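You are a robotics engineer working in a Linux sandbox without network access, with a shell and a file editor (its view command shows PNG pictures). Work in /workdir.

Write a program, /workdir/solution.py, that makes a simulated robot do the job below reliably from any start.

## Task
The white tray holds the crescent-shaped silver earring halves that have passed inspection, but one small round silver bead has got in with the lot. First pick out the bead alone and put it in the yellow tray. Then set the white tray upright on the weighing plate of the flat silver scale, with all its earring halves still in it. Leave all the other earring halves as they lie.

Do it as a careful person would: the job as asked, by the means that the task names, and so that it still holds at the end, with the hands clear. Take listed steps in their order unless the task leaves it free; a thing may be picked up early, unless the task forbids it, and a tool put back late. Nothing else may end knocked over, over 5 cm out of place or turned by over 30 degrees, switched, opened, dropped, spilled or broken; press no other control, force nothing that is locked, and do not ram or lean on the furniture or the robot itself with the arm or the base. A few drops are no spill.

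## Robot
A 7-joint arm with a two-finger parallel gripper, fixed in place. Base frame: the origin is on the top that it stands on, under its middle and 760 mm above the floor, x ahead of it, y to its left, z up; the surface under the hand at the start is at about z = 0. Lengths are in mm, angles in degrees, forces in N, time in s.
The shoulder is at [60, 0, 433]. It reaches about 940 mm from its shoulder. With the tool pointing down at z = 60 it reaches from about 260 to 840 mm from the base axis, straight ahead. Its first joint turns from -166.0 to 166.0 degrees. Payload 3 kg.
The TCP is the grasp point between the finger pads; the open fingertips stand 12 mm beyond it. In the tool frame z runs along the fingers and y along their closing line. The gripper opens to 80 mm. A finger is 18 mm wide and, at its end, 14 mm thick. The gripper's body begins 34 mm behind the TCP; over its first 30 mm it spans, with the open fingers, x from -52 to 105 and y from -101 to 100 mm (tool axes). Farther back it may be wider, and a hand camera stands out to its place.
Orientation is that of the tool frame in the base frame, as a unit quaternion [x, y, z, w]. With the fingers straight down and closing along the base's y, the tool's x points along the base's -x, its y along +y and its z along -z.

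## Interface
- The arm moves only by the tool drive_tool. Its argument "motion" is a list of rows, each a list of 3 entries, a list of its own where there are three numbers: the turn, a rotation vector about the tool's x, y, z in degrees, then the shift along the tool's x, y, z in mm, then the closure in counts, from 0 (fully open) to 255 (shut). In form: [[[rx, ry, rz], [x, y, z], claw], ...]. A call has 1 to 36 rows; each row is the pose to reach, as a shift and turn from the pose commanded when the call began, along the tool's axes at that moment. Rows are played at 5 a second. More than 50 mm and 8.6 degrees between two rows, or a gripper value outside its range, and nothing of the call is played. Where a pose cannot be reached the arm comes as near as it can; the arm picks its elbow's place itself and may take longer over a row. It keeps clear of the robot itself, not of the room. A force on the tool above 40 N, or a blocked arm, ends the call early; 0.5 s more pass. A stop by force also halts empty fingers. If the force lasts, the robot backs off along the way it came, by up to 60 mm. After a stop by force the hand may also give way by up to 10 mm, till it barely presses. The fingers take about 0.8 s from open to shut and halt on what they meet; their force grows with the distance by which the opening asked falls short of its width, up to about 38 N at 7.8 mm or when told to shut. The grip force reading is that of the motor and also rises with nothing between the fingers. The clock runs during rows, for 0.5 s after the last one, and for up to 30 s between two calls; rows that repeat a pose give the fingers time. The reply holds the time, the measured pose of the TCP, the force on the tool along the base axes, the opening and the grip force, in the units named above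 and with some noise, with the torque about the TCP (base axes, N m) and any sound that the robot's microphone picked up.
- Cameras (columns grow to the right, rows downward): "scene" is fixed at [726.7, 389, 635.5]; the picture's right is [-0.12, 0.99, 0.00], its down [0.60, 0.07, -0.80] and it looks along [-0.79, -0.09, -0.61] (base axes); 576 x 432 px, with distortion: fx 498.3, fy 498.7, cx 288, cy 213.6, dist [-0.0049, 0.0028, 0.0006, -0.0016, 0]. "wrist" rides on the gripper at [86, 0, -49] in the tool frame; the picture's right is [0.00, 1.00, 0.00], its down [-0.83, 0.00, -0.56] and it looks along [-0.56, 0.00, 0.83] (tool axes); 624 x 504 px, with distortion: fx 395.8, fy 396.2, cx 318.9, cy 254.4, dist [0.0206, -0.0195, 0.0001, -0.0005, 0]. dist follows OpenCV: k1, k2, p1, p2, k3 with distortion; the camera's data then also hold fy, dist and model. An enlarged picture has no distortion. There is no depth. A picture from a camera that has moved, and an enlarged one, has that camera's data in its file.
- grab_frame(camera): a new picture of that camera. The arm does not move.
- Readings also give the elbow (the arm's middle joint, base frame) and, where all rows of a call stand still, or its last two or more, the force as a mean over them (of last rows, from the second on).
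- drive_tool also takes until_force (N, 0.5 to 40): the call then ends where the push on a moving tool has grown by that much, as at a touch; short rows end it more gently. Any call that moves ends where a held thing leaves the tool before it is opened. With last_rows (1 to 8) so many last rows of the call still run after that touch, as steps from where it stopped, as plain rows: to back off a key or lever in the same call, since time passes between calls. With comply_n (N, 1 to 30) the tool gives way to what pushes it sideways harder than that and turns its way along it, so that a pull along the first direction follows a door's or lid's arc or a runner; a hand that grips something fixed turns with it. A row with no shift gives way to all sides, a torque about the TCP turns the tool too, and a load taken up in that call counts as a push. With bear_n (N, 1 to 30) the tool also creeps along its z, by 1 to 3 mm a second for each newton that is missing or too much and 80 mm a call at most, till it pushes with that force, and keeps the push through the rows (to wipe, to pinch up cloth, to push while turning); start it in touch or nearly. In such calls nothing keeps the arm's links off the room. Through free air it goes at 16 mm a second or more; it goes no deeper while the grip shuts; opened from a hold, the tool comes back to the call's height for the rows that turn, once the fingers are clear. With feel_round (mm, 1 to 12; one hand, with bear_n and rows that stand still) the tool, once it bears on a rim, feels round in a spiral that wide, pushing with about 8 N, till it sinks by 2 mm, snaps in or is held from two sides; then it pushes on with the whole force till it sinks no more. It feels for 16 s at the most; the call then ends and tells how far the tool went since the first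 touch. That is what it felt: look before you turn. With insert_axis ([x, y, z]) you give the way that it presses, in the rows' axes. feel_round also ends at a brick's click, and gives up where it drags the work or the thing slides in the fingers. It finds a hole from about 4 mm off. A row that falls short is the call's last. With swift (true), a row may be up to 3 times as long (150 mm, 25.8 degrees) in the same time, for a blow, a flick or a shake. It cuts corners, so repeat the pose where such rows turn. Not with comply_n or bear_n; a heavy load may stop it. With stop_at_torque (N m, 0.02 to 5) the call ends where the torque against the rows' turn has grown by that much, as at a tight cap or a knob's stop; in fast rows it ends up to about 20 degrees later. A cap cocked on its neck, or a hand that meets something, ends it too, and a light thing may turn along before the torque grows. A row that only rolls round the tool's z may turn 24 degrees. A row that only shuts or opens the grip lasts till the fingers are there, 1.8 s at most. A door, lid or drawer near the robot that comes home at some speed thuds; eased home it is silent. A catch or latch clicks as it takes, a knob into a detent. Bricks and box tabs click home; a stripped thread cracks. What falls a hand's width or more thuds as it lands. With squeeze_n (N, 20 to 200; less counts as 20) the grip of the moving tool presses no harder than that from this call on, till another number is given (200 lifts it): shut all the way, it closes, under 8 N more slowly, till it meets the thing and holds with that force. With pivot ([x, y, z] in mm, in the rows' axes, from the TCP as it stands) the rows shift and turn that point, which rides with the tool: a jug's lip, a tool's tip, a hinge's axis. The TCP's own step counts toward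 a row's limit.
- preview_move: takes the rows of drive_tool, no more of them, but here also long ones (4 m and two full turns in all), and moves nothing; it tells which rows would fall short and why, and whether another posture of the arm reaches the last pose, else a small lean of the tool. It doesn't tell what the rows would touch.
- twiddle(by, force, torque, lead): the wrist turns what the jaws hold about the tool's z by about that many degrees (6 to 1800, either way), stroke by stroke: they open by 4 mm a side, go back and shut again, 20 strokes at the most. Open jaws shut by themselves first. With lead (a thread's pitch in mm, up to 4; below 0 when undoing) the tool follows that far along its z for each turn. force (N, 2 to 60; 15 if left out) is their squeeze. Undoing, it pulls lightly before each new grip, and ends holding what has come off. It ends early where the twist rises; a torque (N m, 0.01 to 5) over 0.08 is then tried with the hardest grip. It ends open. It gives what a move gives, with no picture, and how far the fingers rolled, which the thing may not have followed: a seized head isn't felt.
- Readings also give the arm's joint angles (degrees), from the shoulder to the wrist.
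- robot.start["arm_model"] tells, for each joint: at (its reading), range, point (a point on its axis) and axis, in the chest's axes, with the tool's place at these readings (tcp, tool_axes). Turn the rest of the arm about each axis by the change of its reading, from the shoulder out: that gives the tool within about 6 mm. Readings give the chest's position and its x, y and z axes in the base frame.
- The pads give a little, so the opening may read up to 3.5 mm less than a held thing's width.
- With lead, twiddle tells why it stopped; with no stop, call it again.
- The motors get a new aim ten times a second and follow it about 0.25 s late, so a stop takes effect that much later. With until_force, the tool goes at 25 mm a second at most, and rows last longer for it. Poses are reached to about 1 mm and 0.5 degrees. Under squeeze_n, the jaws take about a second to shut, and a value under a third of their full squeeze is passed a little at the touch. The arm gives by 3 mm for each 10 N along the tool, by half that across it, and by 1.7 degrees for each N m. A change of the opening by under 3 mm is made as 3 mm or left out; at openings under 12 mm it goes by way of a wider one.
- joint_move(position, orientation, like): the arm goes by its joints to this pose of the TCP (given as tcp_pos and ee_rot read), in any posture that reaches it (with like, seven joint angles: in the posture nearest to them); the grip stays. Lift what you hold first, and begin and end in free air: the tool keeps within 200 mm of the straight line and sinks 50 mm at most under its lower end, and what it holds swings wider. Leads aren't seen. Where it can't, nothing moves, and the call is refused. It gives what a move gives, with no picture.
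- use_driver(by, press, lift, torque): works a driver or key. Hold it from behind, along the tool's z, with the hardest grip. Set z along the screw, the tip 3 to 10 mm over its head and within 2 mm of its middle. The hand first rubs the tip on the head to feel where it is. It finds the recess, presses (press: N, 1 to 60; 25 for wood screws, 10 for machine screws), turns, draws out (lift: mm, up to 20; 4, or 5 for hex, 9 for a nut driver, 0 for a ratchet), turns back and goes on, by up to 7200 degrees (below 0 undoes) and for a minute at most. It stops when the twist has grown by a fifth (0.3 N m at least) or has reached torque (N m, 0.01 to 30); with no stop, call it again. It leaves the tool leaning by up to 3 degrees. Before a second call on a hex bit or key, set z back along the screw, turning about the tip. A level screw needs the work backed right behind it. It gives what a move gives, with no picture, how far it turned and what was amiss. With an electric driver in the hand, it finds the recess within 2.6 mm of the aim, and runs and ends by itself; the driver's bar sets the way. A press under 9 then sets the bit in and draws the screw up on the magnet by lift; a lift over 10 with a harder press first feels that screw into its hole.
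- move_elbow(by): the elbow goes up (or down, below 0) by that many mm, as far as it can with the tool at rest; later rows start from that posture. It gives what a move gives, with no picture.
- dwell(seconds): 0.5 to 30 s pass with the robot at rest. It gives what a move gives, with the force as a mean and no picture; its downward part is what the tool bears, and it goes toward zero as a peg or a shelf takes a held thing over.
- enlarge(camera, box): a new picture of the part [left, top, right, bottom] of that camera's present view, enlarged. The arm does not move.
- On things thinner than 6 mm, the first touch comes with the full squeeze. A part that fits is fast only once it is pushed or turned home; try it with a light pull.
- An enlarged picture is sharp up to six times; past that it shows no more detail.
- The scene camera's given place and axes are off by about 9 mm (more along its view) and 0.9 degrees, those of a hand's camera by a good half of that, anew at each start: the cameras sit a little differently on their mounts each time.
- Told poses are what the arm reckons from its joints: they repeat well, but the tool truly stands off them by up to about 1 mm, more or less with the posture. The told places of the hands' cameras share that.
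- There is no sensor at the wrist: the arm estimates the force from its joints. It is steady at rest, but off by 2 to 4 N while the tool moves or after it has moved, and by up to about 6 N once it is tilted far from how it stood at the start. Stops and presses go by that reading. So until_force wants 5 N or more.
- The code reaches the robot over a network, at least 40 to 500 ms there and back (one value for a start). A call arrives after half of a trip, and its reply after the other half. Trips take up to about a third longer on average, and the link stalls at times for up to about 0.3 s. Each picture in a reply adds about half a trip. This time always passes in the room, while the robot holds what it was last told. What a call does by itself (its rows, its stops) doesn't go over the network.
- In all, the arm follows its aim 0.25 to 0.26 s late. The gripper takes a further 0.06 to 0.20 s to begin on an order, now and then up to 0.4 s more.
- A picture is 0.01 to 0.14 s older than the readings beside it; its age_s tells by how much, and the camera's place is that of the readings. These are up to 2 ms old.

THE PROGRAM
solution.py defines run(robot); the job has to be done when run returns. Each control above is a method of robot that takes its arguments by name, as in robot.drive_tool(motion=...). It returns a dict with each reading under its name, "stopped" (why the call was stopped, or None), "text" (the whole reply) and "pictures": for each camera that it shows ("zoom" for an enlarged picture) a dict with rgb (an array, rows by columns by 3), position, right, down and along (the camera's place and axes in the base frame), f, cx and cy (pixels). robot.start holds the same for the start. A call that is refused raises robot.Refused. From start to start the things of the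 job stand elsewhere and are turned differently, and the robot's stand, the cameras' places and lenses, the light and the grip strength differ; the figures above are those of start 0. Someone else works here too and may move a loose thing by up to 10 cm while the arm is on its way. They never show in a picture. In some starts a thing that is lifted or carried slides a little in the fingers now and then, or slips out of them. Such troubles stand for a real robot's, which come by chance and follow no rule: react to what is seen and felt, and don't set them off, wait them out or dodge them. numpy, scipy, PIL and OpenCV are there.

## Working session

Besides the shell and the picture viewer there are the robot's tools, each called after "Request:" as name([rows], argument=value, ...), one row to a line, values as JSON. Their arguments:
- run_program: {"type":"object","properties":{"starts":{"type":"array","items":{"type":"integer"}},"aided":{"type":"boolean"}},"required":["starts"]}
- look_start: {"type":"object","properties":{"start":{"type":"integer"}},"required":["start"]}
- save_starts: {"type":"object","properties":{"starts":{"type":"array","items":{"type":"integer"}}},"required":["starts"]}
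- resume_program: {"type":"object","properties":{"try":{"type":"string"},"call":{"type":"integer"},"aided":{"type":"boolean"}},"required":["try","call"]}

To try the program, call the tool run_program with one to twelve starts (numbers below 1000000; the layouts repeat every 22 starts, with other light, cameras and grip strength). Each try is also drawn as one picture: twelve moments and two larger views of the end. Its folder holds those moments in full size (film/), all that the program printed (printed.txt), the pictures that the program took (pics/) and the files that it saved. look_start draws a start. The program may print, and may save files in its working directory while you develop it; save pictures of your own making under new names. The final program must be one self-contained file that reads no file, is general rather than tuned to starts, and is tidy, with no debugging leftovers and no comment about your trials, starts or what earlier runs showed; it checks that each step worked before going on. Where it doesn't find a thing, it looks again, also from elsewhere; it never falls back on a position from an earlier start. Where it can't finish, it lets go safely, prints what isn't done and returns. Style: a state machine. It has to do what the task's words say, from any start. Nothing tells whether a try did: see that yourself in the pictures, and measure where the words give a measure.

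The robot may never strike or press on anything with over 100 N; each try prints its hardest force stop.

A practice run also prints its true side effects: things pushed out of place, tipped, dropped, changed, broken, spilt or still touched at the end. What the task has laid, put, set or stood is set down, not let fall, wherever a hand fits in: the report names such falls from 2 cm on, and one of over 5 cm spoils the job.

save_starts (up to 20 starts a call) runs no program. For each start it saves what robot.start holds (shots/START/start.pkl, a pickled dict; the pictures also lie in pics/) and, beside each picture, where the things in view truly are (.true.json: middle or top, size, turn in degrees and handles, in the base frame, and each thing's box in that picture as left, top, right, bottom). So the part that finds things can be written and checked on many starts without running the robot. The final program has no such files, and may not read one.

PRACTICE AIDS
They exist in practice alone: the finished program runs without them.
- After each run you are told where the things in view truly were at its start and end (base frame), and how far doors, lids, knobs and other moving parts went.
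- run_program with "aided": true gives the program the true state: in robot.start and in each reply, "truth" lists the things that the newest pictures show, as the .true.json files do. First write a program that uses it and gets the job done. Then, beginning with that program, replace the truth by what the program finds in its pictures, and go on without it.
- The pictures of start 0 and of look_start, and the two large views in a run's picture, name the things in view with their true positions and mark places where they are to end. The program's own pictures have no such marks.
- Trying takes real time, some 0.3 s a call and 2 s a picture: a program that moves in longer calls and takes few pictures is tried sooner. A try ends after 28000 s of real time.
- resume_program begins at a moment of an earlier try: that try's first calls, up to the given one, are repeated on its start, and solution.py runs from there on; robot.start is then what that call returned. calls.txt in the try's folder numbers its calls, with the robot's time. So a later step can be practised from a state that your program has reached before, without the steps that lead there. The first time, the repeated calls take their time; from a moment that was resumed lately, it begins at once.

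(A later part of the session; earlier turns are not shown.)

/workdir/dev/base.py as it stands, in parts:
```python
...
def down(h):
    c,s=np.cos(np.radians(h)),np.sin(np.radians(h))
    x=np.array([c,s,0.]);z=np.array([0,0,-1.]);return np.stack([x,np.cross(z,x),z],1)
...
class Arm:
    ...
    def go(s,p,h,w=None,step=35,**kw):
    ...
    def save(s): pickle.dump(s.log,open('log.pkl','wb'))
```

Request:
run_program(starts=[0,4], aided=true)

```text
start 0: the program ran to its end; ended at 27 s after 30 calls; force stops 0; side effects: none; picture: runs/003_start0/film.png
truly, at the start (base frame, mm): silver bead middle [62.0, 318.0, 9.0], turned 90.0 degrees; bent parts tray middle [83.0, 460.0, 10.0], turned 94.0 degrees; good parts tray middle [65.0, 315.0, 10.0], turned 93.0 degrees; bench scale pan top [247.0, 384.0, 18.0], turned 92.0 degrees; magnifying glass middle [-55.0, 520.0, 9.0], turned 105.0 degrees; lid middle [-45.0, 730.0, 51.0], turned 94.0 degrees; recast drawer middle [105.0, 742.0, 178.0], slid to 0.0 (shut 0.0, open 105.0); packing box middle [-45.0, 730.0, 26.0], turned 94.0 degrees; broken parts tray middle [-40.0, 315.0, 10.0], turned 86.0 degrees; samples drawer middle [105.0, 742.0, 126.0], slid to 0.0 (shut 0.0, open 105.0); set-aside earring half middle [39.0, 346.0, 5.0], turned -50.0 degrees
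truly, at the end (base frame, mm): silver bead middle [75.0, 345.0, 9.0], turned 93.0 degrees; bent parts tray middle [83.0, 460.0, 10.0], turned 94.0 degrees; good parts tray middle [65.0, 315.0, 10.0], turned 93.0 degrees; bench scale pan top [247.0, 384.0, 18.0], turned 92.0 degrees; set-aside earring half middle [39.0, 346.0, 5.0], turned -50.0 degrees; set-aside earring half middle [36.0, 287.0, 5.0], turned -120.0 degrees; broken parts tray middle [-40.0, 315.0, 10.0], turned 86.0 degrees; bench scale middle [265.0, 385.0, 9.0], turned 92.0 degrees; tweezers leaf middle [302.0, 269.0, 4.0], turned to -0.0 degrees (shut 0.0, open 6.0); steel tweezers middle [293.0, 264.0, 4.0], turned 168.0 degrees; magnifying glass middle [-55.0, 520.0, 9.0], turned 105.0 degrees; parts shovel middle [179.0, 579.0, 7.0], turned 22.0 degrees; bench scale tare button middle [349.0, 443.0, 19.0], slid to -0.0 (shut 0.0, open 2.0); steel weighing dish middle [325.0, 530.0, 15.0], turned 90.0 degrees; unsorted sound earring half middle [286.0, 10.0, 2.0], turned 60.0 degrees; lid middle [-45.0, 730.0, 51.0], turned 94.0 degrees
truly, parts that move: recast drawer slides from 0 (shut) to 105 (open) mm: 0 at the start, 0 to 0 on the way, 0 at the end; samples drawer slides from 0 (shut) to 105 (open) mm: 0 at the start, 0 to 0 on the way, 0 at the end; bent drawer slides from 0 (shut) to 105 (open) mm: 0 at the start, 0 to 0 on the way, 0 at the end; tweezers leaf turns from 0 (shut) to 6 (open) degrees: -0 at the start, -0 to -0 on the way, -0 at the end; bench scale tare button slides from 0 (shut) to 2 (open) mm: -0 at the start, -0 to -0 on the way, -0 at the end; beads drawer slides from 0 (shut) to 105 (open) mm: 0 at the start, 0 to 0 on the way, 0 at the end
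9]
chest axes: [[1.0, 0.0, 0.0], [0.0, 1.0, 0.0], [0.0, 0.0, 1.0]]
taken ['stopped', 'text', 'taken', 'truth', 'pictures']
go [ 61.9 374.9 250. ] 363.0 -> [62.7, 374.7, 249.9] 2.9 [127.8, -11.0, -41.3, 160.3, -15.6, 29.0, -82.2] F [1.5, 0.4, 2.7] w 80.1 0.0 None []
go [ 63.4 345.  250. ] 93.0 -> [63.3, 345.2, 249.9] 93.0 [139.1, -21.7, -57.8, 164.2, -35.2, 32.7, -159.1] F [3.2, 0.9, -0.4] w 80.1 0.1 None []
go [ 65. 315. 150.] 93.0 -> [65.7, 314.3, 150.1] 93.0 [117.6, 8.7, -19.2, 167.7, 33.5, 4.8, -207.8] F [-0.3, -0.3, -1.3] w 80.1 0.0 None []
go [ 65. 315.  90.] 93.0 -> [64.3, 315.1, 90.0] 93.0 [85.7, 24.5, 11.1, 162.9, 32.7, -8.2, -209.7] F [0.6, 0.9, 1.4] w 24.6 0.0 None []
[ 62. 318.   9.]
go [ 62. 318.  45.] 93.0 -> [61.8, 317.6, 44.9] 93.1 [86.6, 35.2, 5.1, 159.6, 10.9, -14.9, -192.9] F [1.4, 0.5, -0.6] w 24.6 0.0 None []
go [ 62. 318.  45.] 93.0 -> [62.1, 318.5, 44.8] 93.1 [87.7, 35.2, 4.5, 159.5, 11.6, -14.9, -192.8] F [1.0, 1.0, 1.4] w 24.6 0.0 None []
go [ 62. 318.  22.] 93.0 -> [62.0, 317.9, 22.4] 93.1 [86.4, 40.5, 4.9, 157.0, 10.0, -17.6, -192.5] F [1.1, -0.5, 2.3] w 24.6 0.1 None []
go [ 62. 318.  10.] 93.0 -> [62.2, 318.0, 16.3] 93.1 [86.5, 41.8, 4.7, 156.3, 9.7, -18.2, -192.3] F [1.7, 1.9, 3.9] w 24.6 0.2 stopped in row 5: the force on the tool changed by as much as was asked; the commanded pose now lies on the row's line, as far along as the tool got []
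time_s: 21.2
tcp_pos: [62.2, 318.0, 16.3]
ee_rot: [0.688, 0.726, -0.001, 0.0]
contact_force: [1.7, 1.9, 3.9]
ft_torque: [-0.23, 0.15, 0.22]
width: 24.6
grip_force: 0.2
joint angles: [86.5, 41.8, 4.7, 156.3, 9.7, -18.2, -192.3]
elbow: [70.0, 272.1, 614.0]
joints allow a turn about the tool's z of: [80.0, -90.0]
chest position: [-0.1, 0.1, 432.9]
chest axes: [[1.0, 0.0, 0.0], [0.0, 1.0, 0.0], [0.0, 0.0, 1.0]]
stopped in row 5: the force on the tool changed by as much as was asked; the commanded pose now lies on the row's line, as far along as the tool got
go [ 62.2 318.   18.3] 93.0 -> [62.2, 318.1, 18.5] 93.1 [86.4, 41.4, 4.7, 156.5, 9.7, -18.0, -192.3] F [1.8, 1.0, 0.7] w 24.6 0.0 None []
go [ 62.2 318.1  18.5] 93.0 -> [62.2, 318.0, 18.4] 93.1 [87.1, 41.7, 4.5, 156.7, 10.1, -19.0, -192.1] F [1.7, -0.5, 0.7] w 0.0 29.8 None []
go [ 62.2 318.   43.4] 93.0 -> [62.0, 317.6, 43.7] 92.6 [86.9, 35.4, 4.6, 159.5, 9.7, -15.0, -191.3] F [1.1, 0.7, -0.9] w 0.0 29.7 None []
{'name': 'silver bead', 'centre': [75.0, 345.0, 9.0], 'size': [9.0, 9.0, 9.0], 'yaw': 93.0, 'tilt': 0, 'foot_top_z': [4.0, 13.0]}

start 4: the program crashed; ended at 18 s after 19 calls; force stops 0; side effects: none; picture: runs/003_start4/film.png
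truly, at the start (base frame, mm): silver bead middle [181.0, -198.0, 9.0], turned -45.0 degrees; bent parts tray middle [273.0, -314.0, 10.0], turned 143.0 degrees; good parts tray middle [177.0, -198.0, 10.0], turned -42.0 degrees; bench scale pan top [97.0, -376.0, 18.0], turned -43.0 degrees; recast drawer middle [451.0, -528.0, 178.0], slid to 0.0 (shut 0.0, open 105.0); magnifying glass middle [407.0, -258.0, 9.0], turned -30.0 degrees; samples drawer middle [451.0, -528.0, 126.0], slid to 0.0 (shut 0.0, open 105.0); broken parts tray middle [251.0, -124.0, 10.0], turned -49.0 degrees; bent drawer middle [384.0, -595.0, 178.0], slid to 0.0 (shut 0.0, open 105.0); lid middle [548.0, -413.0, 51.0], turned -41.0 degrees; gold drawer middle [451.0, -528.0, 74.0], slid to 0.0 (shut 0.0, open 105.0); parts shovel middle [283.0, -466.0, 7.0], turned -113.0 degrees; beads drawer middle [384.0, -595.0, 126.0], slid to 0.0 (shut 0.0, open 105.0); packing box middle [548.0, -413.0, 26.0], turned -41.0 degrees; small parts chest middle [386.0, -598.0, 108.0], turned -135.0 degrees; black drawer middle [384.0, -595.0, 74.0], slid to 0.0 (shut 0.0, open 105.0)
truly, at the end (base frame, mm): silver bead middle [181.0, -198.0, 9.0], turned -45.0 degrees; bent parts tray middle [273.0, -314.0, 10.0], turned 143.0 degrees; good parts tray middle [177.0, -198.0, 10.0], turned -42.0 degrees; bench scale pan top [97.0, -376.0, 18.0], turned -43.0 degrees; set-aside earring half middle [218.0, -201.0, 5.0], turned 175.0 degrees; set-aside earring half middle [140.0, -183.0, 5.0], turned -45.0 degrees; set-aside earring half middle [178.0, -157.0, 5.0], turned 105.0 degrees; set-aside earring half middle [154.0, -164.0, 5.0], turned 25.0 degrees; broken parts tray middle [251.0,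 -124.0, 10.0], turned -49.0 degrees; bench scale middle [85.0, -389.0, 9.0], turned -43.0 degrees; magnifying glass middle [407.0, -258.0, 9.0], turned -30.0 degrees; parts shovel middle [283.0, -466.0, 7.0], turned -113.0 degrees; tweezers leaf middle [-23.0, -333.0, 4.0], turned to -0.0 degrees (shut 0.0, open 6.0); steel tweezers middle [-20.0, -323.0, 4.0], turned 33.0 degrees; bench scale tare button middle [67.0, -489.0, 19.0], slid to -0.0 (shut 0.0, open 2.0); recast drawer middle [451.0, -528.0, 178.0], slid to 0.0 (shut 0.0, open 105.0)
truly, parts that move: recast drawer slides from 0 (shut) to 105 (open) mm: 0 at the start, 0 to 0 on the way, 0 at the end; samples drawer slides from 0 (shut) to 105 (open) mm: 0 at the start, 0 to 0 on the way, 0 at the end; bent drawer slides from 0 (shut) to 105 (open) mm: 0 at the start, 0 to 0 on the way, 0 at the end; gold drawer slides from 0 (shut) to 105 (open) mm: 0 at the start, 0 to 0 on the way, 0 at the end; beads drawer slides from 0 (shut) to 105 (open) mm: 0 at the start, 0 to 0 on the way, 0 at the end; black drawer slides from 0 (shut) to 105 (open) mm: 0 at the start, 0 to 0 on the way, 0 at the end; tweezers leaf turns from 0 (shut) to 6 (open) degrees: -0 at the start, -0 to -0 on the way, -0 at the end; bench scale tare button slides from 0 (shut) to 2 (open) mm: -0 at the start, -0 to -0 on the way, -0 at the end
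z': [0.0, 20.0]}, {'name': 'good parts t
go [ 236.5 -251.5  300. ] 138.0 -> [236.2, -251.6, 300.0] 137.9 [-55.4, -31.1, 0.5, 170.8, 0.5, 40.2, -13.3] F [-0.6, -1.4, -1.4] w 80.1 0.1 None []
time_s: 2.1
tcp_pos: [236.2, -251.6, 300.0]
ee_rot: [0.359, 0.933, 0.001, 0.001]
contact_force: [-0.6, -1.4, -1.4]
ft_torque: [0.03, -0.11, 0.02]
width: 80.1
grip_force: 0.1
joint angles: [-55.4, -31.1, 0.5, 170.8, 0.5, 40.2, -13.3]
elbow: [7.9, 77.0, 745.9]
joints allow a turn about the tool's z of: [180.0, -240.0]
chest position: [-0.1, -0.1, 433.0]
chest axes: [[1.0, 0.0, 0.0], [0.0, 1.0, 0.0], [0.0, 0.0, 1.0]]
taken ['stopped', 'text', 'taken', 'truth', 'pictures']
go [ 221.6 -238.1  250. ] 228.0 -> [221.6, -238.0, 249.9] -131.9 [-21.7, -30.7, -46.3, 173.7, -39.9, 35.5, -77.5] F [2.1, -0.1, -2.7] w 80.1 0.0 None []
go [ 199.3 -218.1  250. ] -42.0 -> [212.2, -229.3, 250.5] -94.0 [-10.8, -44.4, -63.3, 173.7, -58.1, 47.7, -104.4] F [0.1, -0.9, -1.4] w 80.1 0.1 None []
go [ 177. -198.  150.] -42.0 -> [212.2, -229.5, 250.3] -94.1 [-10.8, -44.3, -63.4, 173.6, -58.1, 47.6, -104.4] F [0.1, -0.9, -1.5] w 80.1 0.1 None []
go [ 177. -198.   90.] -42.0 -> [212.3, -229.5, 250.2] -94.0 [-10.8, -44.3, -63.4, 173.6, -58.1, 47.6, -104.4] F [0.1, -0.9, -1.6] w 24.2 0.0 None []
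[ 181. -198.    9.]
go [ 181. -198.   45.] -42.0 -> [212.3, -229.5, 250.2] -94.0 [-10.8, -44.3, -63.4, 173.6, -58.1, 47.6, -104.4] F [0.2, -0.8, -1.4] w 24.2 0.1 None []
go [ 181. -198.   45.] -42.0 -> [212.3, -229.5, 250.2] -94.0 [-10.8, -44.3, -63.4, 173.6, -58.1, 47.6, -104.4] F [0.1, -0.9, -1.3] w 24.2 0.1 None []
go [ 181. -198.   22.] -42.0 -> [212.3, -229.5, 250.2] -94.0 [-10.8, -44.3, -63.4, 173.6, -58.1, 47.6, -104.4] F [0.2, -0.9, -1.4] w 24.2 0.0 None []
Traceback (most recent call last):
  File "solution.py", line 73, in run
    a.go([b[0],b[1],22],h,24,step=5);a.shot()
    ~~~~^^^^^^^^^^^^^^^^^^^^^^^^^^^^
  File "solution.py", line 45, in go
    rep=s.note(s.r.drive_tool(motion=m,**kw),'move')
               ~~~~~~~~~~~~~~^^^^^^^^^^^^^^^
Refused: row 1 steps farther than a row can; nothing moved
```

View /workdir/runs/003_start0/film.png

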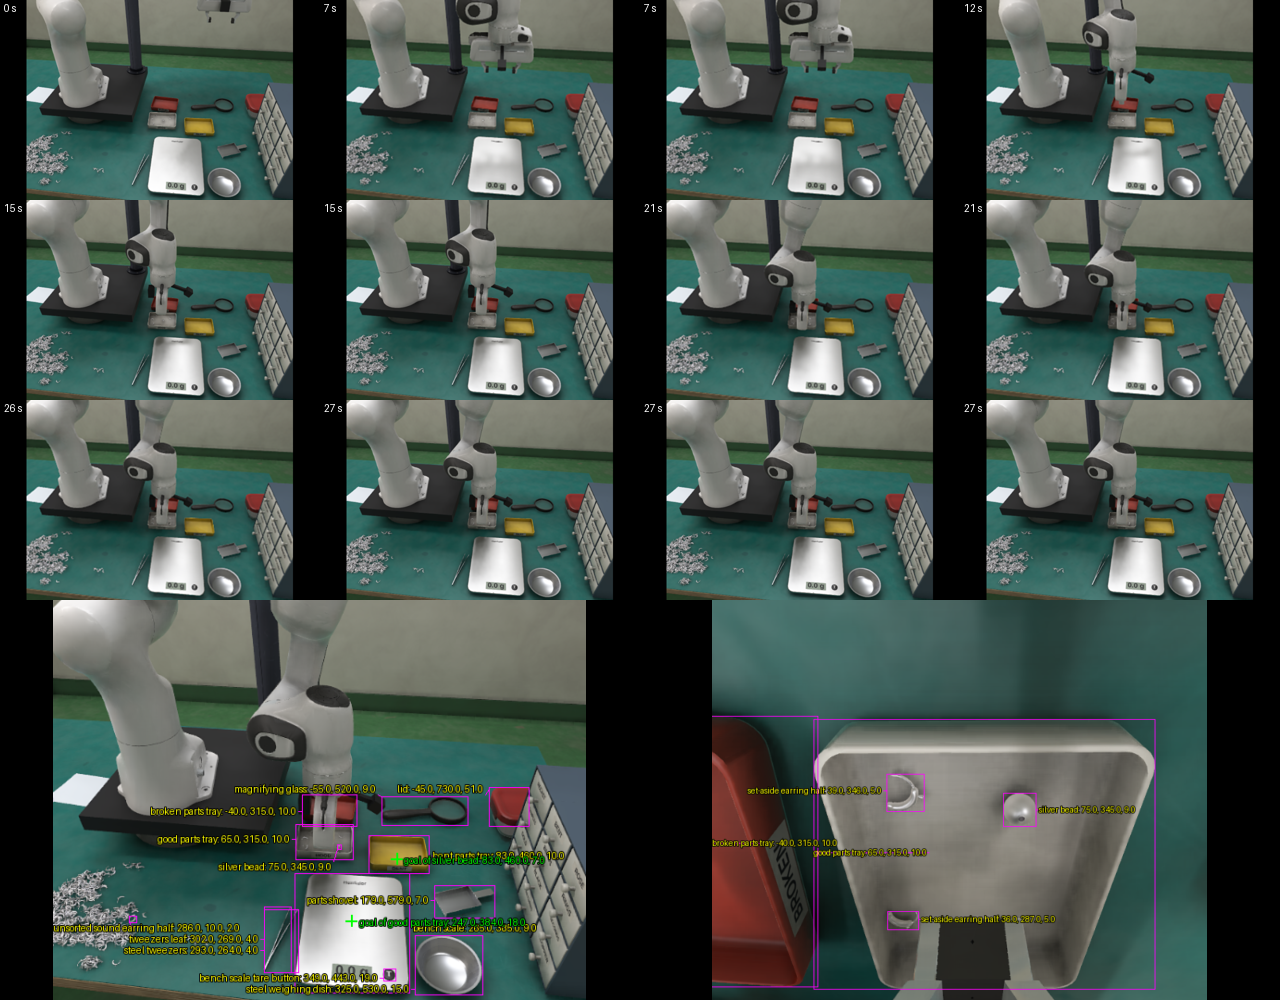

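```bash
cd /workdir; ls runs/003_start0 runs/003_start0/*/; cat runs/003_start0/calls.txt | cut -c1-150; cat runs/003_start4/printed.txt | head -5
```

```text
runs/003_start0:
calls.txt
film
film.png
log.pkl
pics
printed.txt
solution.py

runs/003_start0/film/:
00_0s.png
01_7s.png
02_7s.png
03_12s.png
04_15s.png
05_15s.png
06_21s.png
07_21s.png
08_26s.png
09_27s.png
10_27s.png
11_27s.png

runs/003_start0/pics/:
000_scene.json
000_scene.png
000_wrist.json
000_wrist.png
002_wrist.json
002_wrist.png
005_wrist.json
005_wrist.png
007_wrist.json
007_wrist.png
010_wrist.json
010_wrist.png
011_zoom.json
011_zoom.png
013_wrist.json
013_wrist.png
014_zoom.json
014_zoom.png
015_zoom.json
015_zoom.png
016_scene.json
016_scene.png
019_wrist.json
019_wrist.png
021_wrist.json
021_wrist.png
024_wrist.json
024_wrist.png
026_wrist.json
026_wrist.png
027_zoom.json
027_zoom.png
029_wrist.json
029_wrist.png
031_wrist.json
031_wrist.png
032_zoom.json
032_zoom.png
034_scene.json
034_scene.png
1 3.2 s drive_tool
2 3.4 s grab_frame
3 6.6 s drive_tool
4 6.8 s grab_frame
5 10.1 s drive_tool
6 10.2 s grab_frame
7 12.4 s drive_tool
8 12.5 s grab_frame
9 12.7 s enlarge
10 14.2 s drive_tool
11 14.3 s grab_frame
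12 14.5 s enlarge
13 14.7 s enlarge
14 14.9 s grab_frame
15 16.2 s drive_tool
16 17.3 s drive_tool
17 17.4 s grab_frame
18 19.3 s drive_tool
19 19.5 s grab_frame
20 21.2 s drive_tool
21 21.3 s grab_frame
22 22.5 s drive_tool
23 22.6 s grab_frame
24 22.8 s enlarge
25 23.9 s drive_tool
26 24.1 s grab_frame
27 26.0 s drive_tool
28 26.1 s grab_frame
29 26.3 s enlarge
30 26.5 s grab_frame
<class 'list'> [{'name': 'silver bead', 'centre': [181.0, -198.0, 9.0], 'size': [9.0, 9.0, 9.0], 'yaw': -45.0, 'tilt': 0, 'foot_top_z': [4.0, 13.0]}, {'name': 'bent parts tray', 'centre': [273.0, -314.0, 10.0], 'size': [110.0, 80.0, 20.0], 'yaw': 143.0, 'tilt': 0, 'foot_top_z': [0.0, 20.0]}, {'name': 'good parts t
go [ 236.5 -251.5  300. ] 138.0 -> [236.2, -251.6, 300.0] 137.9 [-55.4, -31.1, 0.5, 170.8, 0.5, 40.2, -13.3] F [-0.6, -1.4, -1.4] w 80.1 0.1 None []
time_s: 2.1
tcp_pos: [236.2, -251.6, 300.0]
ee_rot: [0.359, 0.933, 0.001, 0.001]
```

```bash
cd /workdir; cat > dev/mont.py <<'E'
import sys,cv2,numpy as np
out,cols,w=sys.argv[1],int(sys.argv[2]),int(sys.argv[3])
ims=[]
for f in sys.argv[4:]:
    x=cv2.imread(f); h=int(w*504/624)
    s=min(w/x.shape[1],h/x.shape[0]); x=cv2.resize(x,None,fx=s,fy=s,interpolation=cv2.INTER_AREA if s<1 else cv2.INTER_CUBIC)
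    c=np.zeros((h,w,3),np.uint8); c[:x.shape[0],:x.shape[1]]=x[:h,:w]
    cv2.putText(c,'/'.join(f.split('/')[-3:]).replace('pics/','')[-34:],(4,14),0,0.45,(0,255,255),1); ims.append(c)
while len(ims)%cols: ims.append(ims[0]*0)
cv2.imwrite(out,np.vstack([np.hstack(ims[i:i+cols]) for i in range(0,len(ims),cols)]))
E
P=runs/003_start0/pics; python3 dev/mont.py /tmp/x.png 3 600 $P/010_wrist.png $P/011_zoom.png $P/014_zoom.png $P/015_zoom.png $P/019_wrist.png $P/021_wrist.png $P/024_wrist.png $P/027_zoom.png $P/029_wrist.png; cat $P/014_zoom.json; python3 -c "
import cv2;print(cv2.imread('$P/014_zoom.png').shape,cv2.imread('$P/015_zoom.png').shape)"
```

```text
{"position": [59.1, 401.3, 139.0], "right": [0.9986, 0.054, -0.0025], "down": [0.0461, -0.8248, 0.5635], "along": [0.0283, -0.5627, -0.8262], "f": 798.7, "cx": 319.5, "cy": 310.4, "age_s": 0.027}(503, 624, 3) (503, 624, 3)
```

View /tmp/x.png

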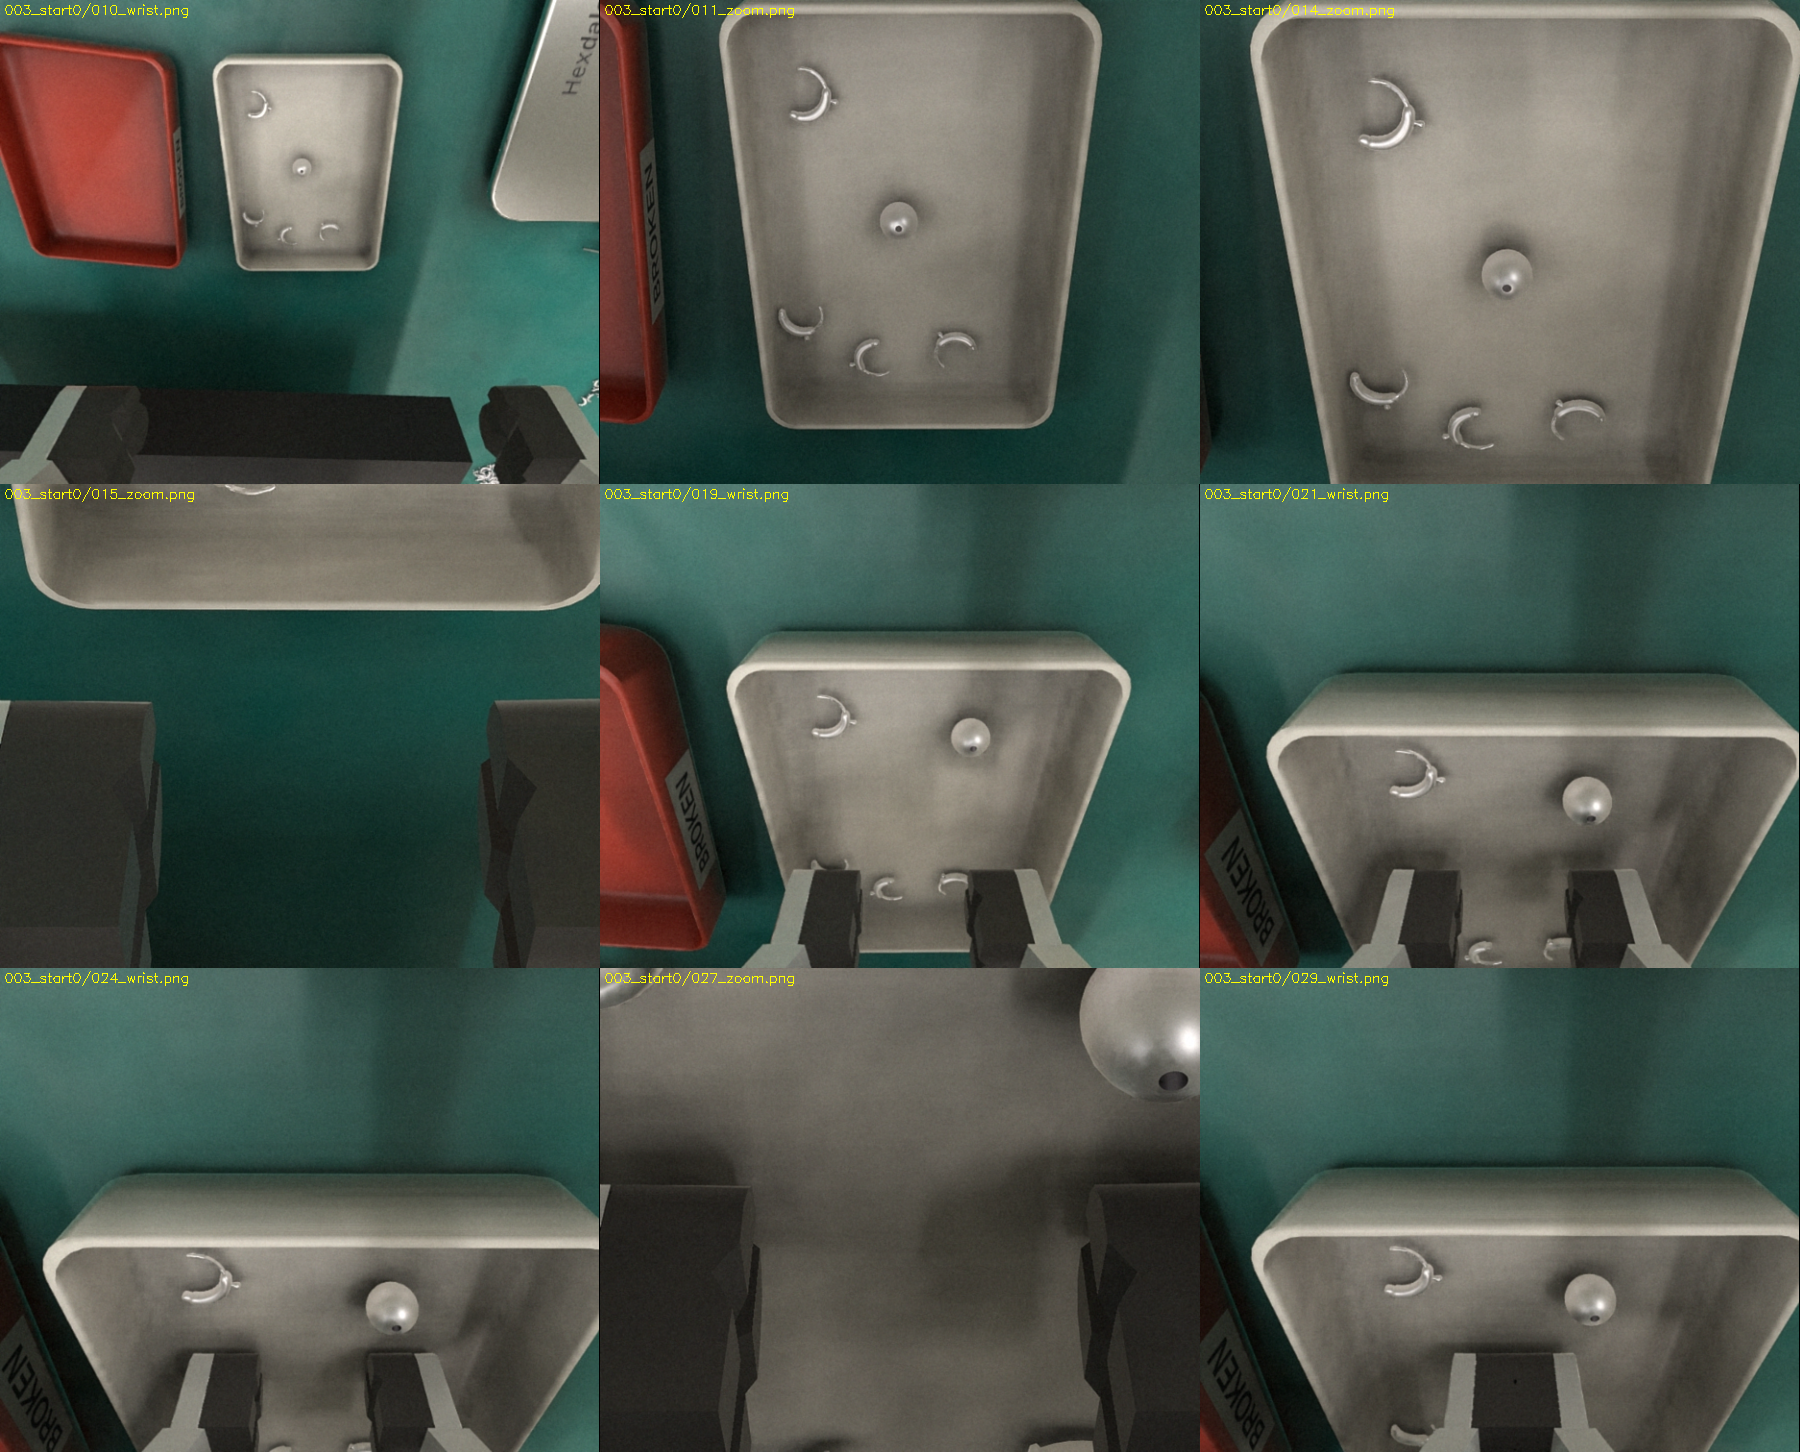

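```bash
cd /workdir; cat dev/base.py > solution.py; cat >> solution.py <<'E'
def prev(a,way):
    p0,R0=a.p,a.R
    m=[[Rot.from_matrix(R0.T@R).as_rotvec(degrees=True).tolist(),(R0.T@(np.array(q)-p0)).tolist(),a.claw] for q,R in way]
    return a.r.preview_move(motion=m)
def run(robot):
    import time
    a=Arm(robot)
    T=a.truth['good parts tray'];c=np.array(T['centre']);h=T['yaw']
    if np.cos(np.radians(h))*c[0]+np.sin(np.radians(h))*c[1]<0:h+=180
    u=np.array([np.cos(np.radians(h)),np.sin(np.radians(h)),0]);v=np.array([-u[1],u[0],0])
    Z=np.array([0,0,1.]);c[2]=0
    a.go(c+u*120+Z*280,h+180,24)
    first=True
    for dh in (180,135,90,45,30,0,-30,-45,-90,-135):
        a.go(c+u*120+Z*200,h+dh)
        r=prev(a,[(c+u*60+Z*150,down(h+dh)),(c+Z*120,down(h+dh)),(c+Z*80,down(h+dh)),(c+Z*45,down(h+dh)),(c+Z*17,down(h+dh))])
        print(dh,r if first else r['text']);first=False
        a.go(c+u*120+Z*260,h+dh)
    a.save()
E
```

```text
(no output)
```

Request:
run_program(starts=[4,0], aided=true)

```text
start 4: the program ran to its end; ended at 48 s after 32 calls; force stops 0; side effects: none; picture: runs/004_start4/film.png
truly, at the start (base frame, mm): silver bead middle [181.0, -198.0, 9.0], turned -45.0 degrees; bent parts tray middle [273.0, -314.0, 10.0], turned 143.0 degrees; good parts tray middle [177.0, -198.0, 10.0], turned -42.0 degrees; bench scale pan top [97.0, -376.0, 18.0], turned -43.0 degrees; recast drawer middle [451.0, -528.0, 178.0], slid to 0.0 (shut 0.0, open 105.0); magnifying glass middle [407.0, -258.0, 9.0], turned -30.0 degrees; samples drawer middle [451.0, -528.0, 126.0], slid to 0.0 (shut 0.0, open 105.0); broken parts tray middle [251.0, -124.0, 10.0], turned -49.0 degrees; bent drawer middle [384.0, -595.0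, 178.0], slid to 0.0 (shut 0.0, open 105.0); lid middle [548.0, -413.0, 51.0], turned -41.0 degrees; gold drawer middle [451.0, -528.0, 74.0], slid to 0.0 (shut 0.0, open 105.0); parts shovel middle [283.0, -466.0, 7.0], turned -113.0 degrees; beads drawer middle [384.0, -595.0, 126.0], slid to 0.0 (shut 0.0, open 105.0); packing box middle [548.0, -413.0, 26.0], turned -41.0 degrees; small parts chest middle [386.0, -598.0, 108.0], turned -135.0 degrees; black drawer middle [384.0, -595.0, 74.0], slid to 0.0 (shut 0.0, open 105.0)
truly, at the end (base frame, mm): silver bead middle [181.0, -198.0, 9.0], turned -45.0 degrees; bent parts tray middle [273.0, -314.0, 10.0], turned 143.0 degrees; good parts tray middle [177.0, -198.0, 10.0], turned -42.0 degrees; bench scale pan top [97.0, -376.0, 18.0], turned -43.0 degrees; set-aside earring half middle [218.0, -201.0, 5.0], turned 175.0 degrees; set-aside earring half middle [178.0, -157.0, 5.0], turned 105.0 degrees; broken parts tray middle [251.0, -124.0, 10.0], turned -49.0 degrees; magnifying glass middle [407.0, -258.0, 9.0], turned -30.0 degrees; parts shovel middle [283.0, -466.0, 7.0], turned -113.0 degrees; recast drawer middle [451.0, -528.0, 178.0], slid to 0.0 (shut 0.0, open 105.0); bench scale middle [85.0, -389.0, 9.0], turned -43.0 degrees; samples drawer middle [451.0, -528.0, 126.0], slid to 0.0 (shut 0.0, open 105.0); bent drawer middle [384.0, -595.0, 178.0], slid to 0.0 (shut 0.0, open 105.0); gold drawer middle [451.0, -528.0, 74.0], slid to 0.0 (shut 0.0, open 105.0); beads drawer middle [384.0, -595.0, 126.0], slid to 0.0 (shut 0.0, open 105.0); lid middle [548.0, -413.0, 51.0], turned -41.0 degrees
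truly, parts that move: recast drawer slides from 0 (shut) to 105 (open) mm: 0 at the start, 0 to 0 on the way, 0 at the end; samples drawer slides from 0 (shut) to 105 (open) mm: 0 at the start, 0 to 0 on the way, 0 at the end; bent drawer slides from 0 (shut) to 105 (open) mm: 0 at the start, 0 to 0 on the way, 0 at the end; gold drawer slides from 0 (shut) to 105 (open) mm: 0 at the start, 0 to 0 on the way, 0 at the end; beads drawer slides from 0 (shut) to 105 (open) mm: 0 at the start, 0 to 0 on the way, 0 at the end; black drawer slides from 0 (shut) to 105 (open) mm: 0 at the start, 0 to 0 on the way, 0 at the end; bench scale tare button slides from 0 (shut) to 2 (open) mm: -0 at the start, -0 to -0 on the way, -0 at the end
0 None []
45 every row is in reach
go [ 266.2 -278.3  260. ] 3.0 -> [267.0, -278.0, 260.0] 3.0 [-84.0, -17.9, 35.3, 164.9, 20.1, 31.4, 109.7] F [0.2, 1.1, -3.0] w 24.2 0.0 None []
go [ 266.2 -278.3  200. ] -12.0 -> [265.1, -278.7, 199.8] -12.1 [-128.4, -8.8, 82.2, 164.5, 28.2, 18.9, 118.8] F [-0.4, 0.8, 0.4] w 24.2 0.2 None []
30 every row is in reach
go [ 266.2 -278.3  260. ] -12.0 -> [267.4, -278.3, 260.4] -12.0 [-109.3, -29.1, 64.9, 162.6, 43.8, 39.6, 108.0] F [0.9, -0.1, -0.6] w 24.2 0.1 None []
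go [ 266.2 -278.3  200. ] -42.0 -> [266.2, -278.4, 217.4] -136.0 [-75.8, -6.7, 24.5, 166.0, 7.7, 20.1, -102.8] F [-0.4, -0.6, -2.1] w 24.2 0.1 None []
go [ 266.2 -278.3  200. ] -42.0 -> [266.1, -278.2, 199.9] -42.1 [-65.6, -2.2, 12.5, 165.6, 1.5, 16.7, -192.4] F [2.2, 0.7, -1.5] w 24.2 0.0 None []
0 every row is in reach
go [ 266.2 -278.3  260. ] -42.0 -> [265.8, -278.2, 260.4] -42.2 [-62.8, -15.8, 10.7, 165.8, 6.4, 29.4, -195.9] F [-0.2, -0.5, -2.4] w 24.2 0.0 None []
go [ 266.2 -278.3  200. ] -72.0 -> [265.9, -277.8, 198.8] -72.0 [-67.9, -2.0, 14.9, 165.6, 2.2, 16.7, -163.1] F [0.0, 1.3, -0.2] w 24.2 0.0 None []
-30 every row is in reach
go [ 266.2 -278.3  260. ] -72.0 -> [266.3, -278.6, 260.6] -71.9 [-67.9, -15.9, 16.5, 165.5, 8.8, 29.9, -167.6] F [0.5, -0.7, -2.6] w 24.2 0.0 None []
go [ 266.2 -278.3  200. ] -87.0 -> [265.8, -278.5, 199.6] -86.9 [-72.1, -2.3, 19.2, 165.7, 2.2, 16.5, -148.1] F [1.2, -0.3, -2.1] w 24.2 0.0 None []
-45 every row is in reach
go [ 266.2 -278.3  260. ] -87.0 -> [266.3, -277.7, 260.4] -86.9 [-68.3, -15.9, 17.1, 165.4, 8.9, 30.2, -152.7] F [0.7, -0.5, -4.2] w 24.2 0.0 None []
go [ 266.2 -278.3  200. ] -132.0 -> [265.8, -278.6, 200.5] -132.2 [-75.5, -2.4, 22.9, 165.5, 3.5, 17.1, -103.8] F [0.2, -0.4, -1.7] w 24.2 0.1 None []
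-90 would fall short: row 4, 5 (row 4: the arm would meet the robot's body; short by 26.0 mm and 0.0 degrees; no clear posture reaches the last pose from here; it does with the tool turned by [10.0, 11.0, 0.0] degrees about the base axes)
go [ 266.2 -278.3  260. ] -132.0 -> [266.6, -278.4, 259.1] -132.2 [-75.5, -16.4, 25.5, 165.4, 13.8, 30.1, -110.8] F [1.1, 0.8, -1.8] w 24.2 0.0 None []
go [ 266.2 -278.3  200. ] -177.0 -> [266.2, -278.2, 200.8] -176.8 [-84.9, -2.8, 32.9, 165.9, 5.7, 16.3, -60.6] F [0.0, -0.9, -1.3] w 24.2 0.1 None []
-135 every row is in reach
go [ 266.2 -278.3  260. ] -177.0 -> [266.3, -277.7, 259.5] -177.1 [-81.9, -17.4, 32.8, 165.0, 17.9, 31.1, -68.7] F [-0.1, -0.6, -1.7] w 24.2 0.0 None []

start 0: the program ran to its end; ended at 42 s after 32 calls; force stops 0; side effects: none; picture: runs/004_start0/film.png
truly, at the start (base frame, mm): silver bead middle [62.0, 318.0, 9.0], turned 90.0 degrees; bent parts tray middle [83.0, 460.0, 10.0], turned 94.0 degrees; good parts tray middle [65.0, 315.0, 10.0], turned 93.0 degrees; bench scale pan top [247.0, 384.0, 18.0], turned 92.0 degrees; magnifying glass middle [-55.0, 520.0, 9.0], turned 105.0 degrees; lid middle [-45.0, 730.0, 51.0], turned 94.0 degrees; recast drawer middle [105.0, 742.0, 178.0], slid to 0.0 (shut 0.0, open 105.0); packing box middle [-45.0, 730.0, 26.0], turned 94.0 degrees; broken parts tray middle [-40.0, 315.0, 10.0], turned 86.0 degrees; samples drawer middle [105.0, 742.0, 126.0], slid to 0.0 (shut 0.0, open 105.0); set-aside earring half middle [39.0, 346.0, 5.0], turned -50.0 degrees
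truly, at the end (base frame, mm): silver bead middle [62.0, 318.0, 9.0], turned 90.0 degrees; bent parts tray middle [83.0, 460.0, 10.0], turned 94.0 degrees; good parts tray middle [65.0, 315.0, 10.0], turned 93.0 degrees; bench scale pan top [247.0, 384.0, 18.0], turned 92.0 degrees; set-aside earring half middle [39.0, 346.0, 5.0], turned -50.0 degrees; broken parts tray middle [-40.0, 315.0, 10.0], turned 86.0 degrees; magnifying glass middle [-55.0, 520.0, 9.0], turned 105.0 degrees; parts shovel middle [179.0, 579.0, 7.0], turned 22.0 degrees; recast drawer middle [105.0, 742.0, 178.0], slid to 0.0 (shut 0.0, open 105.0); bench scale middle [265.0, 385.0, 9.0], turned 92.0 degrees; samples drawer middle [105.0, 742.0, 126.0], slid to 0.0 (shut 0.0, open 105.0); bent drawer middle [200.0, 742.0, 178.0], slid to 0.0 (shut 0.0, open 105.0); gold drawer middle [105.0, 742.0, 74.0], slid to 0.0 (shut 0.0, open 105.0); beads drawer middle [200.0, 742.0, 126.0], slid to 0.0 (shut 0.0, open 105.0); lid middle [-45.0, 730.0, 51.0], turned 94.0 degrees; steel weighing dish middle [325.0, 530.0, 15.0], turned 90.0 degrees
truly, parts that move: recast drawer slides from 0 (shut) to 105 (open) mm: 0 at the start, 0 to 0 on the way, 0 at the end; samples drawer slides from 0 (shut) to 105 (open) mm: 0 at the start, 0 to 0 on the way, 0 at the end; bent drawer slides from 0 (shut) to 105 (open) mm: 0 at the start, 0 to 0 on the way, 0 at the end; beads drawer slides from 0 (shut) to 105 (open) mm: 0 at the start, 0 to 0 on the way, 0 at the end; gold drawer slides from 0 (shut) to 105 (open) mm: 0 at the start, 0 to 0 on the way, 0 at the end
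ry row is in reach
go [ 58.7 434.8 260. ] 138.0 -> [58.9, 435.6, 234.3] 138.1 [163.9, 9.5, -70.8, 149.4, 19.0, 28.6, 118.5] F [1.0, 1.0, -0.9] w 24.6 0.2 None []
go [ 58.7 434.8 200. ] 123.0 -> [58.4, 434.9, 200.1] 122.9 [157.9, 20.8, -61.3, 147.1, 40.0, 29.0, 118.8] F [0.7, -0.9, 1.3] w 24.6 0.0 None []
30 would fall short: row 3 (row 3: the arm would meet the robot's body; short by 39.0 mm and 0.0 degrees; another posture of the arm reaches the last pose)
go [ 58.7 434.8 260. ] 123.0 -> [58.6, 434.9, 212.0] 123.0 [163.8, 20.4, -67.5, 147.6, 39.8, 30.2, 118.9] F [2.0, 0.8, 0.0] w 24.6 0.1 None []
go [ 58.7 434.8 200. ] 93.0 -> [59.0, 435.2, 203.2] -1.3 [112.5, 8.6, -20.9, 149.6, 7.7, 22.6, -94.1] F [0.5, -1.7, 2.5] w 24.6 0.0 None []
go [ 58.7 434.8 200. ] 93.0 -> [58.8, 434.4, 200.3] 93.0 [99.6, 8.5, -8.8, 149.9, 3.6, 21.7, -185.5] F [0.5, -0.6, 1.5] w 24.6 0.2 None []
0 every row is in reach
go [ 58.7 434.8 260. ] 93.0 -> [59.3, 434.4, 260.0] 92.9 [98.8, -1.3, -8.8, 149.8, -0.3, 31.5, -182.7] F [0.6, 2.2, 0.0] w 24.6 0.1 None []
go [ 58.7 434.8 200. ] 63.0 -> [57.9, 435.4, 199.5] 62.9 [103.3, 8.9, -12.1, 149.7, 5.4, 21.8, -156.7] F [0.8, -0.2, 1.5] w 24.6 0.0 None []
-30 every row is in reach
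go [ 58.7 434.8 260. ] 63.0 -> [58.8, 434.5, 260.6] 63.1 [102.5, -1.5, -12.5, 149.7, -0.3, 31.7, -152.7] F [1.2, 1.6, -0.6] w 24.6 0.0 None []
go [ 58.7 434.8 200. ] 48.0 -> [58.7, 435.2, 199.4] 48.0 [101.8, 8.8, -10.8, 149.8, 4.0, 21.6, -140.6] F [2.2, -0.7, 1.3] w 24.6 0.1 None []
-45 every row is in reach
go [ 58.7 434.8 260. ] 48.0 -> [58.6, 434.8, 260.1] 48.2 [101.1, -1.4, -11.0, 149.7, -0.8, 31.6, -137.2] F [-0.3, 1.2, 1.2] w 24.6 0.1 None []
go [ 58.7 434.8 200. ] 3.0 -> [59.0, 435.0, 199.7] 3.0 [106.3, 8.9, -15.0, 149.6, 7.1, 22.0, -98.1] F [1.0, -0.3, 1.7] w 24.6 0.1 None []
-90 would fall short: row 4, 5 (row 4: the arm would meet the robot's body; short by 17.0 mm and 0.0 degrees; no clear posture reaches the last pose from here; it does with the tool turned by [-10.0, -11.0, 0.0] degrees about the base axes)
go [ 58.7 434.8 260. ] 3.0 -> [58.5, 434.1, 260.3] 3.0 [106.2, -1.5, -16.0, 149.9, -1.1, 31.5, -91.9] F [-1.2, -0.8, 1.5] w 24.6 0.1 None []
go [ 58.7 434.8 200. ] -42.0 -> [59.1, 435.3, 199.7] -42.1 [105.7, 8.9, -14.4, 149.6, 6.5, 21.9, -52.5] F [1.5, -0.5, 2.2] w 24.6 0.0 None []
-135 every row is in reach
go [ 58.7 434.8 260. ] -42.0 -> [58.3, 435.0, 260.1] -42.1 [105.5, -1.3, -15.4, 149.7, -1.2, 31.6, -46.7] F [2.2, 0.4, 0.0] w 24.6 0.0 None []
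```

```bash
cd /workdir; grep -v '^go' runs/004_start4/printed.txt | cut -c1-700; echo; grep -v '^go' runs/004_start0/printed.txt | cut -c1-400; grep '^go' runs/004_start4/printed.txt | head -8
```

```text
180 {'stopped': None, 'text': "would fall short: row 4, 5 (row 4: the arm would meet the robot's body; short by 10.0 mm and 0.0 degrees; no clear posture reaches the last pose from here; it does with the tool turned by [10.0, 11.0, 0.0] degrees about the base axes)", 'would fall short': "row 4, 5 (row 4: the arm would meet the robot's body; short by 10.0 mm and 0.0 degrees; no clear posture reaches the last pose from here; it does with the tool turned by [10.0, 11.0, 0.0] degrees about the base axes)", 'truth': [{'name': 'silver bead', 'centre': [181.0, -198.0, 9.0], 'size': [9.0, 9.0, 9.0], 'yaw': -45.0, 'tilt': 0, 'foot_top_z': [4.0, 13.0]}, {'name': 'bent parts tray', 'centre': [273.0, -3
135 every row is in reach
90 would fall short: row 4, 5 (row 4: the arm would meet the robot's body; short by 26.0 mm and 0.0 degrees; no clear posture reaches the last pose from here; it does with the tool turned by [15.0, 1.0, 0.0] degrees about the base axes)
45 every row is in reach
30 every row is in reach
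0 every row is in reach
-30 every row is in reach
-45 every row is in reach
-90 would fall short: row 4, 5 (row 4: the arm would meet the robot's body; short by 26.0 mm and 0.0 degrees; no clear posture reaches the last pose from here; it does with the tool turned by [10.0, 11.0, 0.0] degrees about the base axes)
-135 every row is in reach

180 {'stopped': None, 'text': "would fall short: row 4, 5 (row 4: the arm would meet the robot's body; short by 4.0 mm and 0.0 degrees; no clear posture reaches the last pose from here; it does with the tool turned by [-10.0, -11.0, 0.0] degrees about the base axes)", 'would fall short': "row 4, 5 (row 4: the arm would meet the robot's body; short by 4.0 mm and 0.0 degrees; no clear posture reache
135 every row is in reach
90 would fall short: row 4, 5 (row 4: the arm would meet the robot's body; short by 17.0 mm and 0.0 degrees; no clear posture reaches the last pose from here; it does with the tool turned by [-15.0, -1.0, 0.0] degrees about the base axes)
45 every row is in reach
30 would fall short: row 3 (row 3: the arm would meet the robot's body; short by 39.0 mm and 0.0 degrees; another posture of the arm reaches the last pose)
0 every row is in reach
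-30 every row is in reach
-45 every row is in reach
-90 would fall short: row 4, 5 (row 4: the arm would meet the robot's body; short by 17.0 mm and 0.0 degrees; no clear posture reaches the last pose from here; it does with the tool turned by [-10.0, -11.0, 0.0] degrees about the base axes)
-135 every row is in reach
go [ 266.2 -278.3  280. ] 138.0 -> [265.5, -278.2, 280.6] 137.9 [-54.0, -19.2, 0.5, 164.9, 0.2, 34.6, -11.5] F [-0.4, -0.9, -1.2] w 24.2 0.1 None []
go [ 266.2 -278.3  200. ] 138.0 -> [267.3, -278.4, 199.5] 137.9 [-53.6, -2.0, 0.2, 165.7, -0.7, 16.0, -10.7] F [-0.7, 1.1, -1.3] w 24.2 0.1 None []
go [ 266.2 -278.3  260. ] 138.0 -> [265.2, -278.6, 259.9] 138.1 [-53.2, -15.3, -0.5, 165.6, -0.3, 29.7, -11.4] F [2.5, -0.2, -3.8] w 24.2 0.1 None []
go [ 266.2 -278.3  200. ] 93.0 -> [267.1, -277.6, 200.1] 92.9 [-57.7, -2.2, 4.6, 165.6, 1.2, 16.6, 32.9] F [0.0, 0.9, -0.5] w 24.2 0.1 None []
go [ 266.2 -278.3  260. ] 93.0 -> [265.9, -278.7, 260.4] 93.0 [-59.7, -15.5, 7.0, 165.7, 3.8, 29.3, 30.8] F [0.0, -1.0, -0.6] w 24.2 0.1 None []
go [ 266.2 -278.3  200. ] 48.0 -> [266.1, -278.3, 199.6] 48.4 [-65.8, -2.1, 12.8, 165.6, 1.8, 16.7, 76.9] F [-0.6, -0.9, -1.4] w 24.2 0.1 None []
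go [ 266.2 -278.3  260. ] 48.0 -> [265.7, -277.8, 259.8] 47.9 [-63.6, -15.7, 11.6, 165.8, 6.1, 29.5, 74.4] F [-0.3, -0.6, -1.3] w 24.2 0.0 None []
go [ 266.2 -278.3  200. ] 3.0 -> [266.2, -278.3, 200.2] 2.9 [-91.3, -2.8, 39.6, 165.7, 6.5, 16.5, 119.1] F [-0.5, 1.0, -1.7] w 24.2 0.0 None []
```

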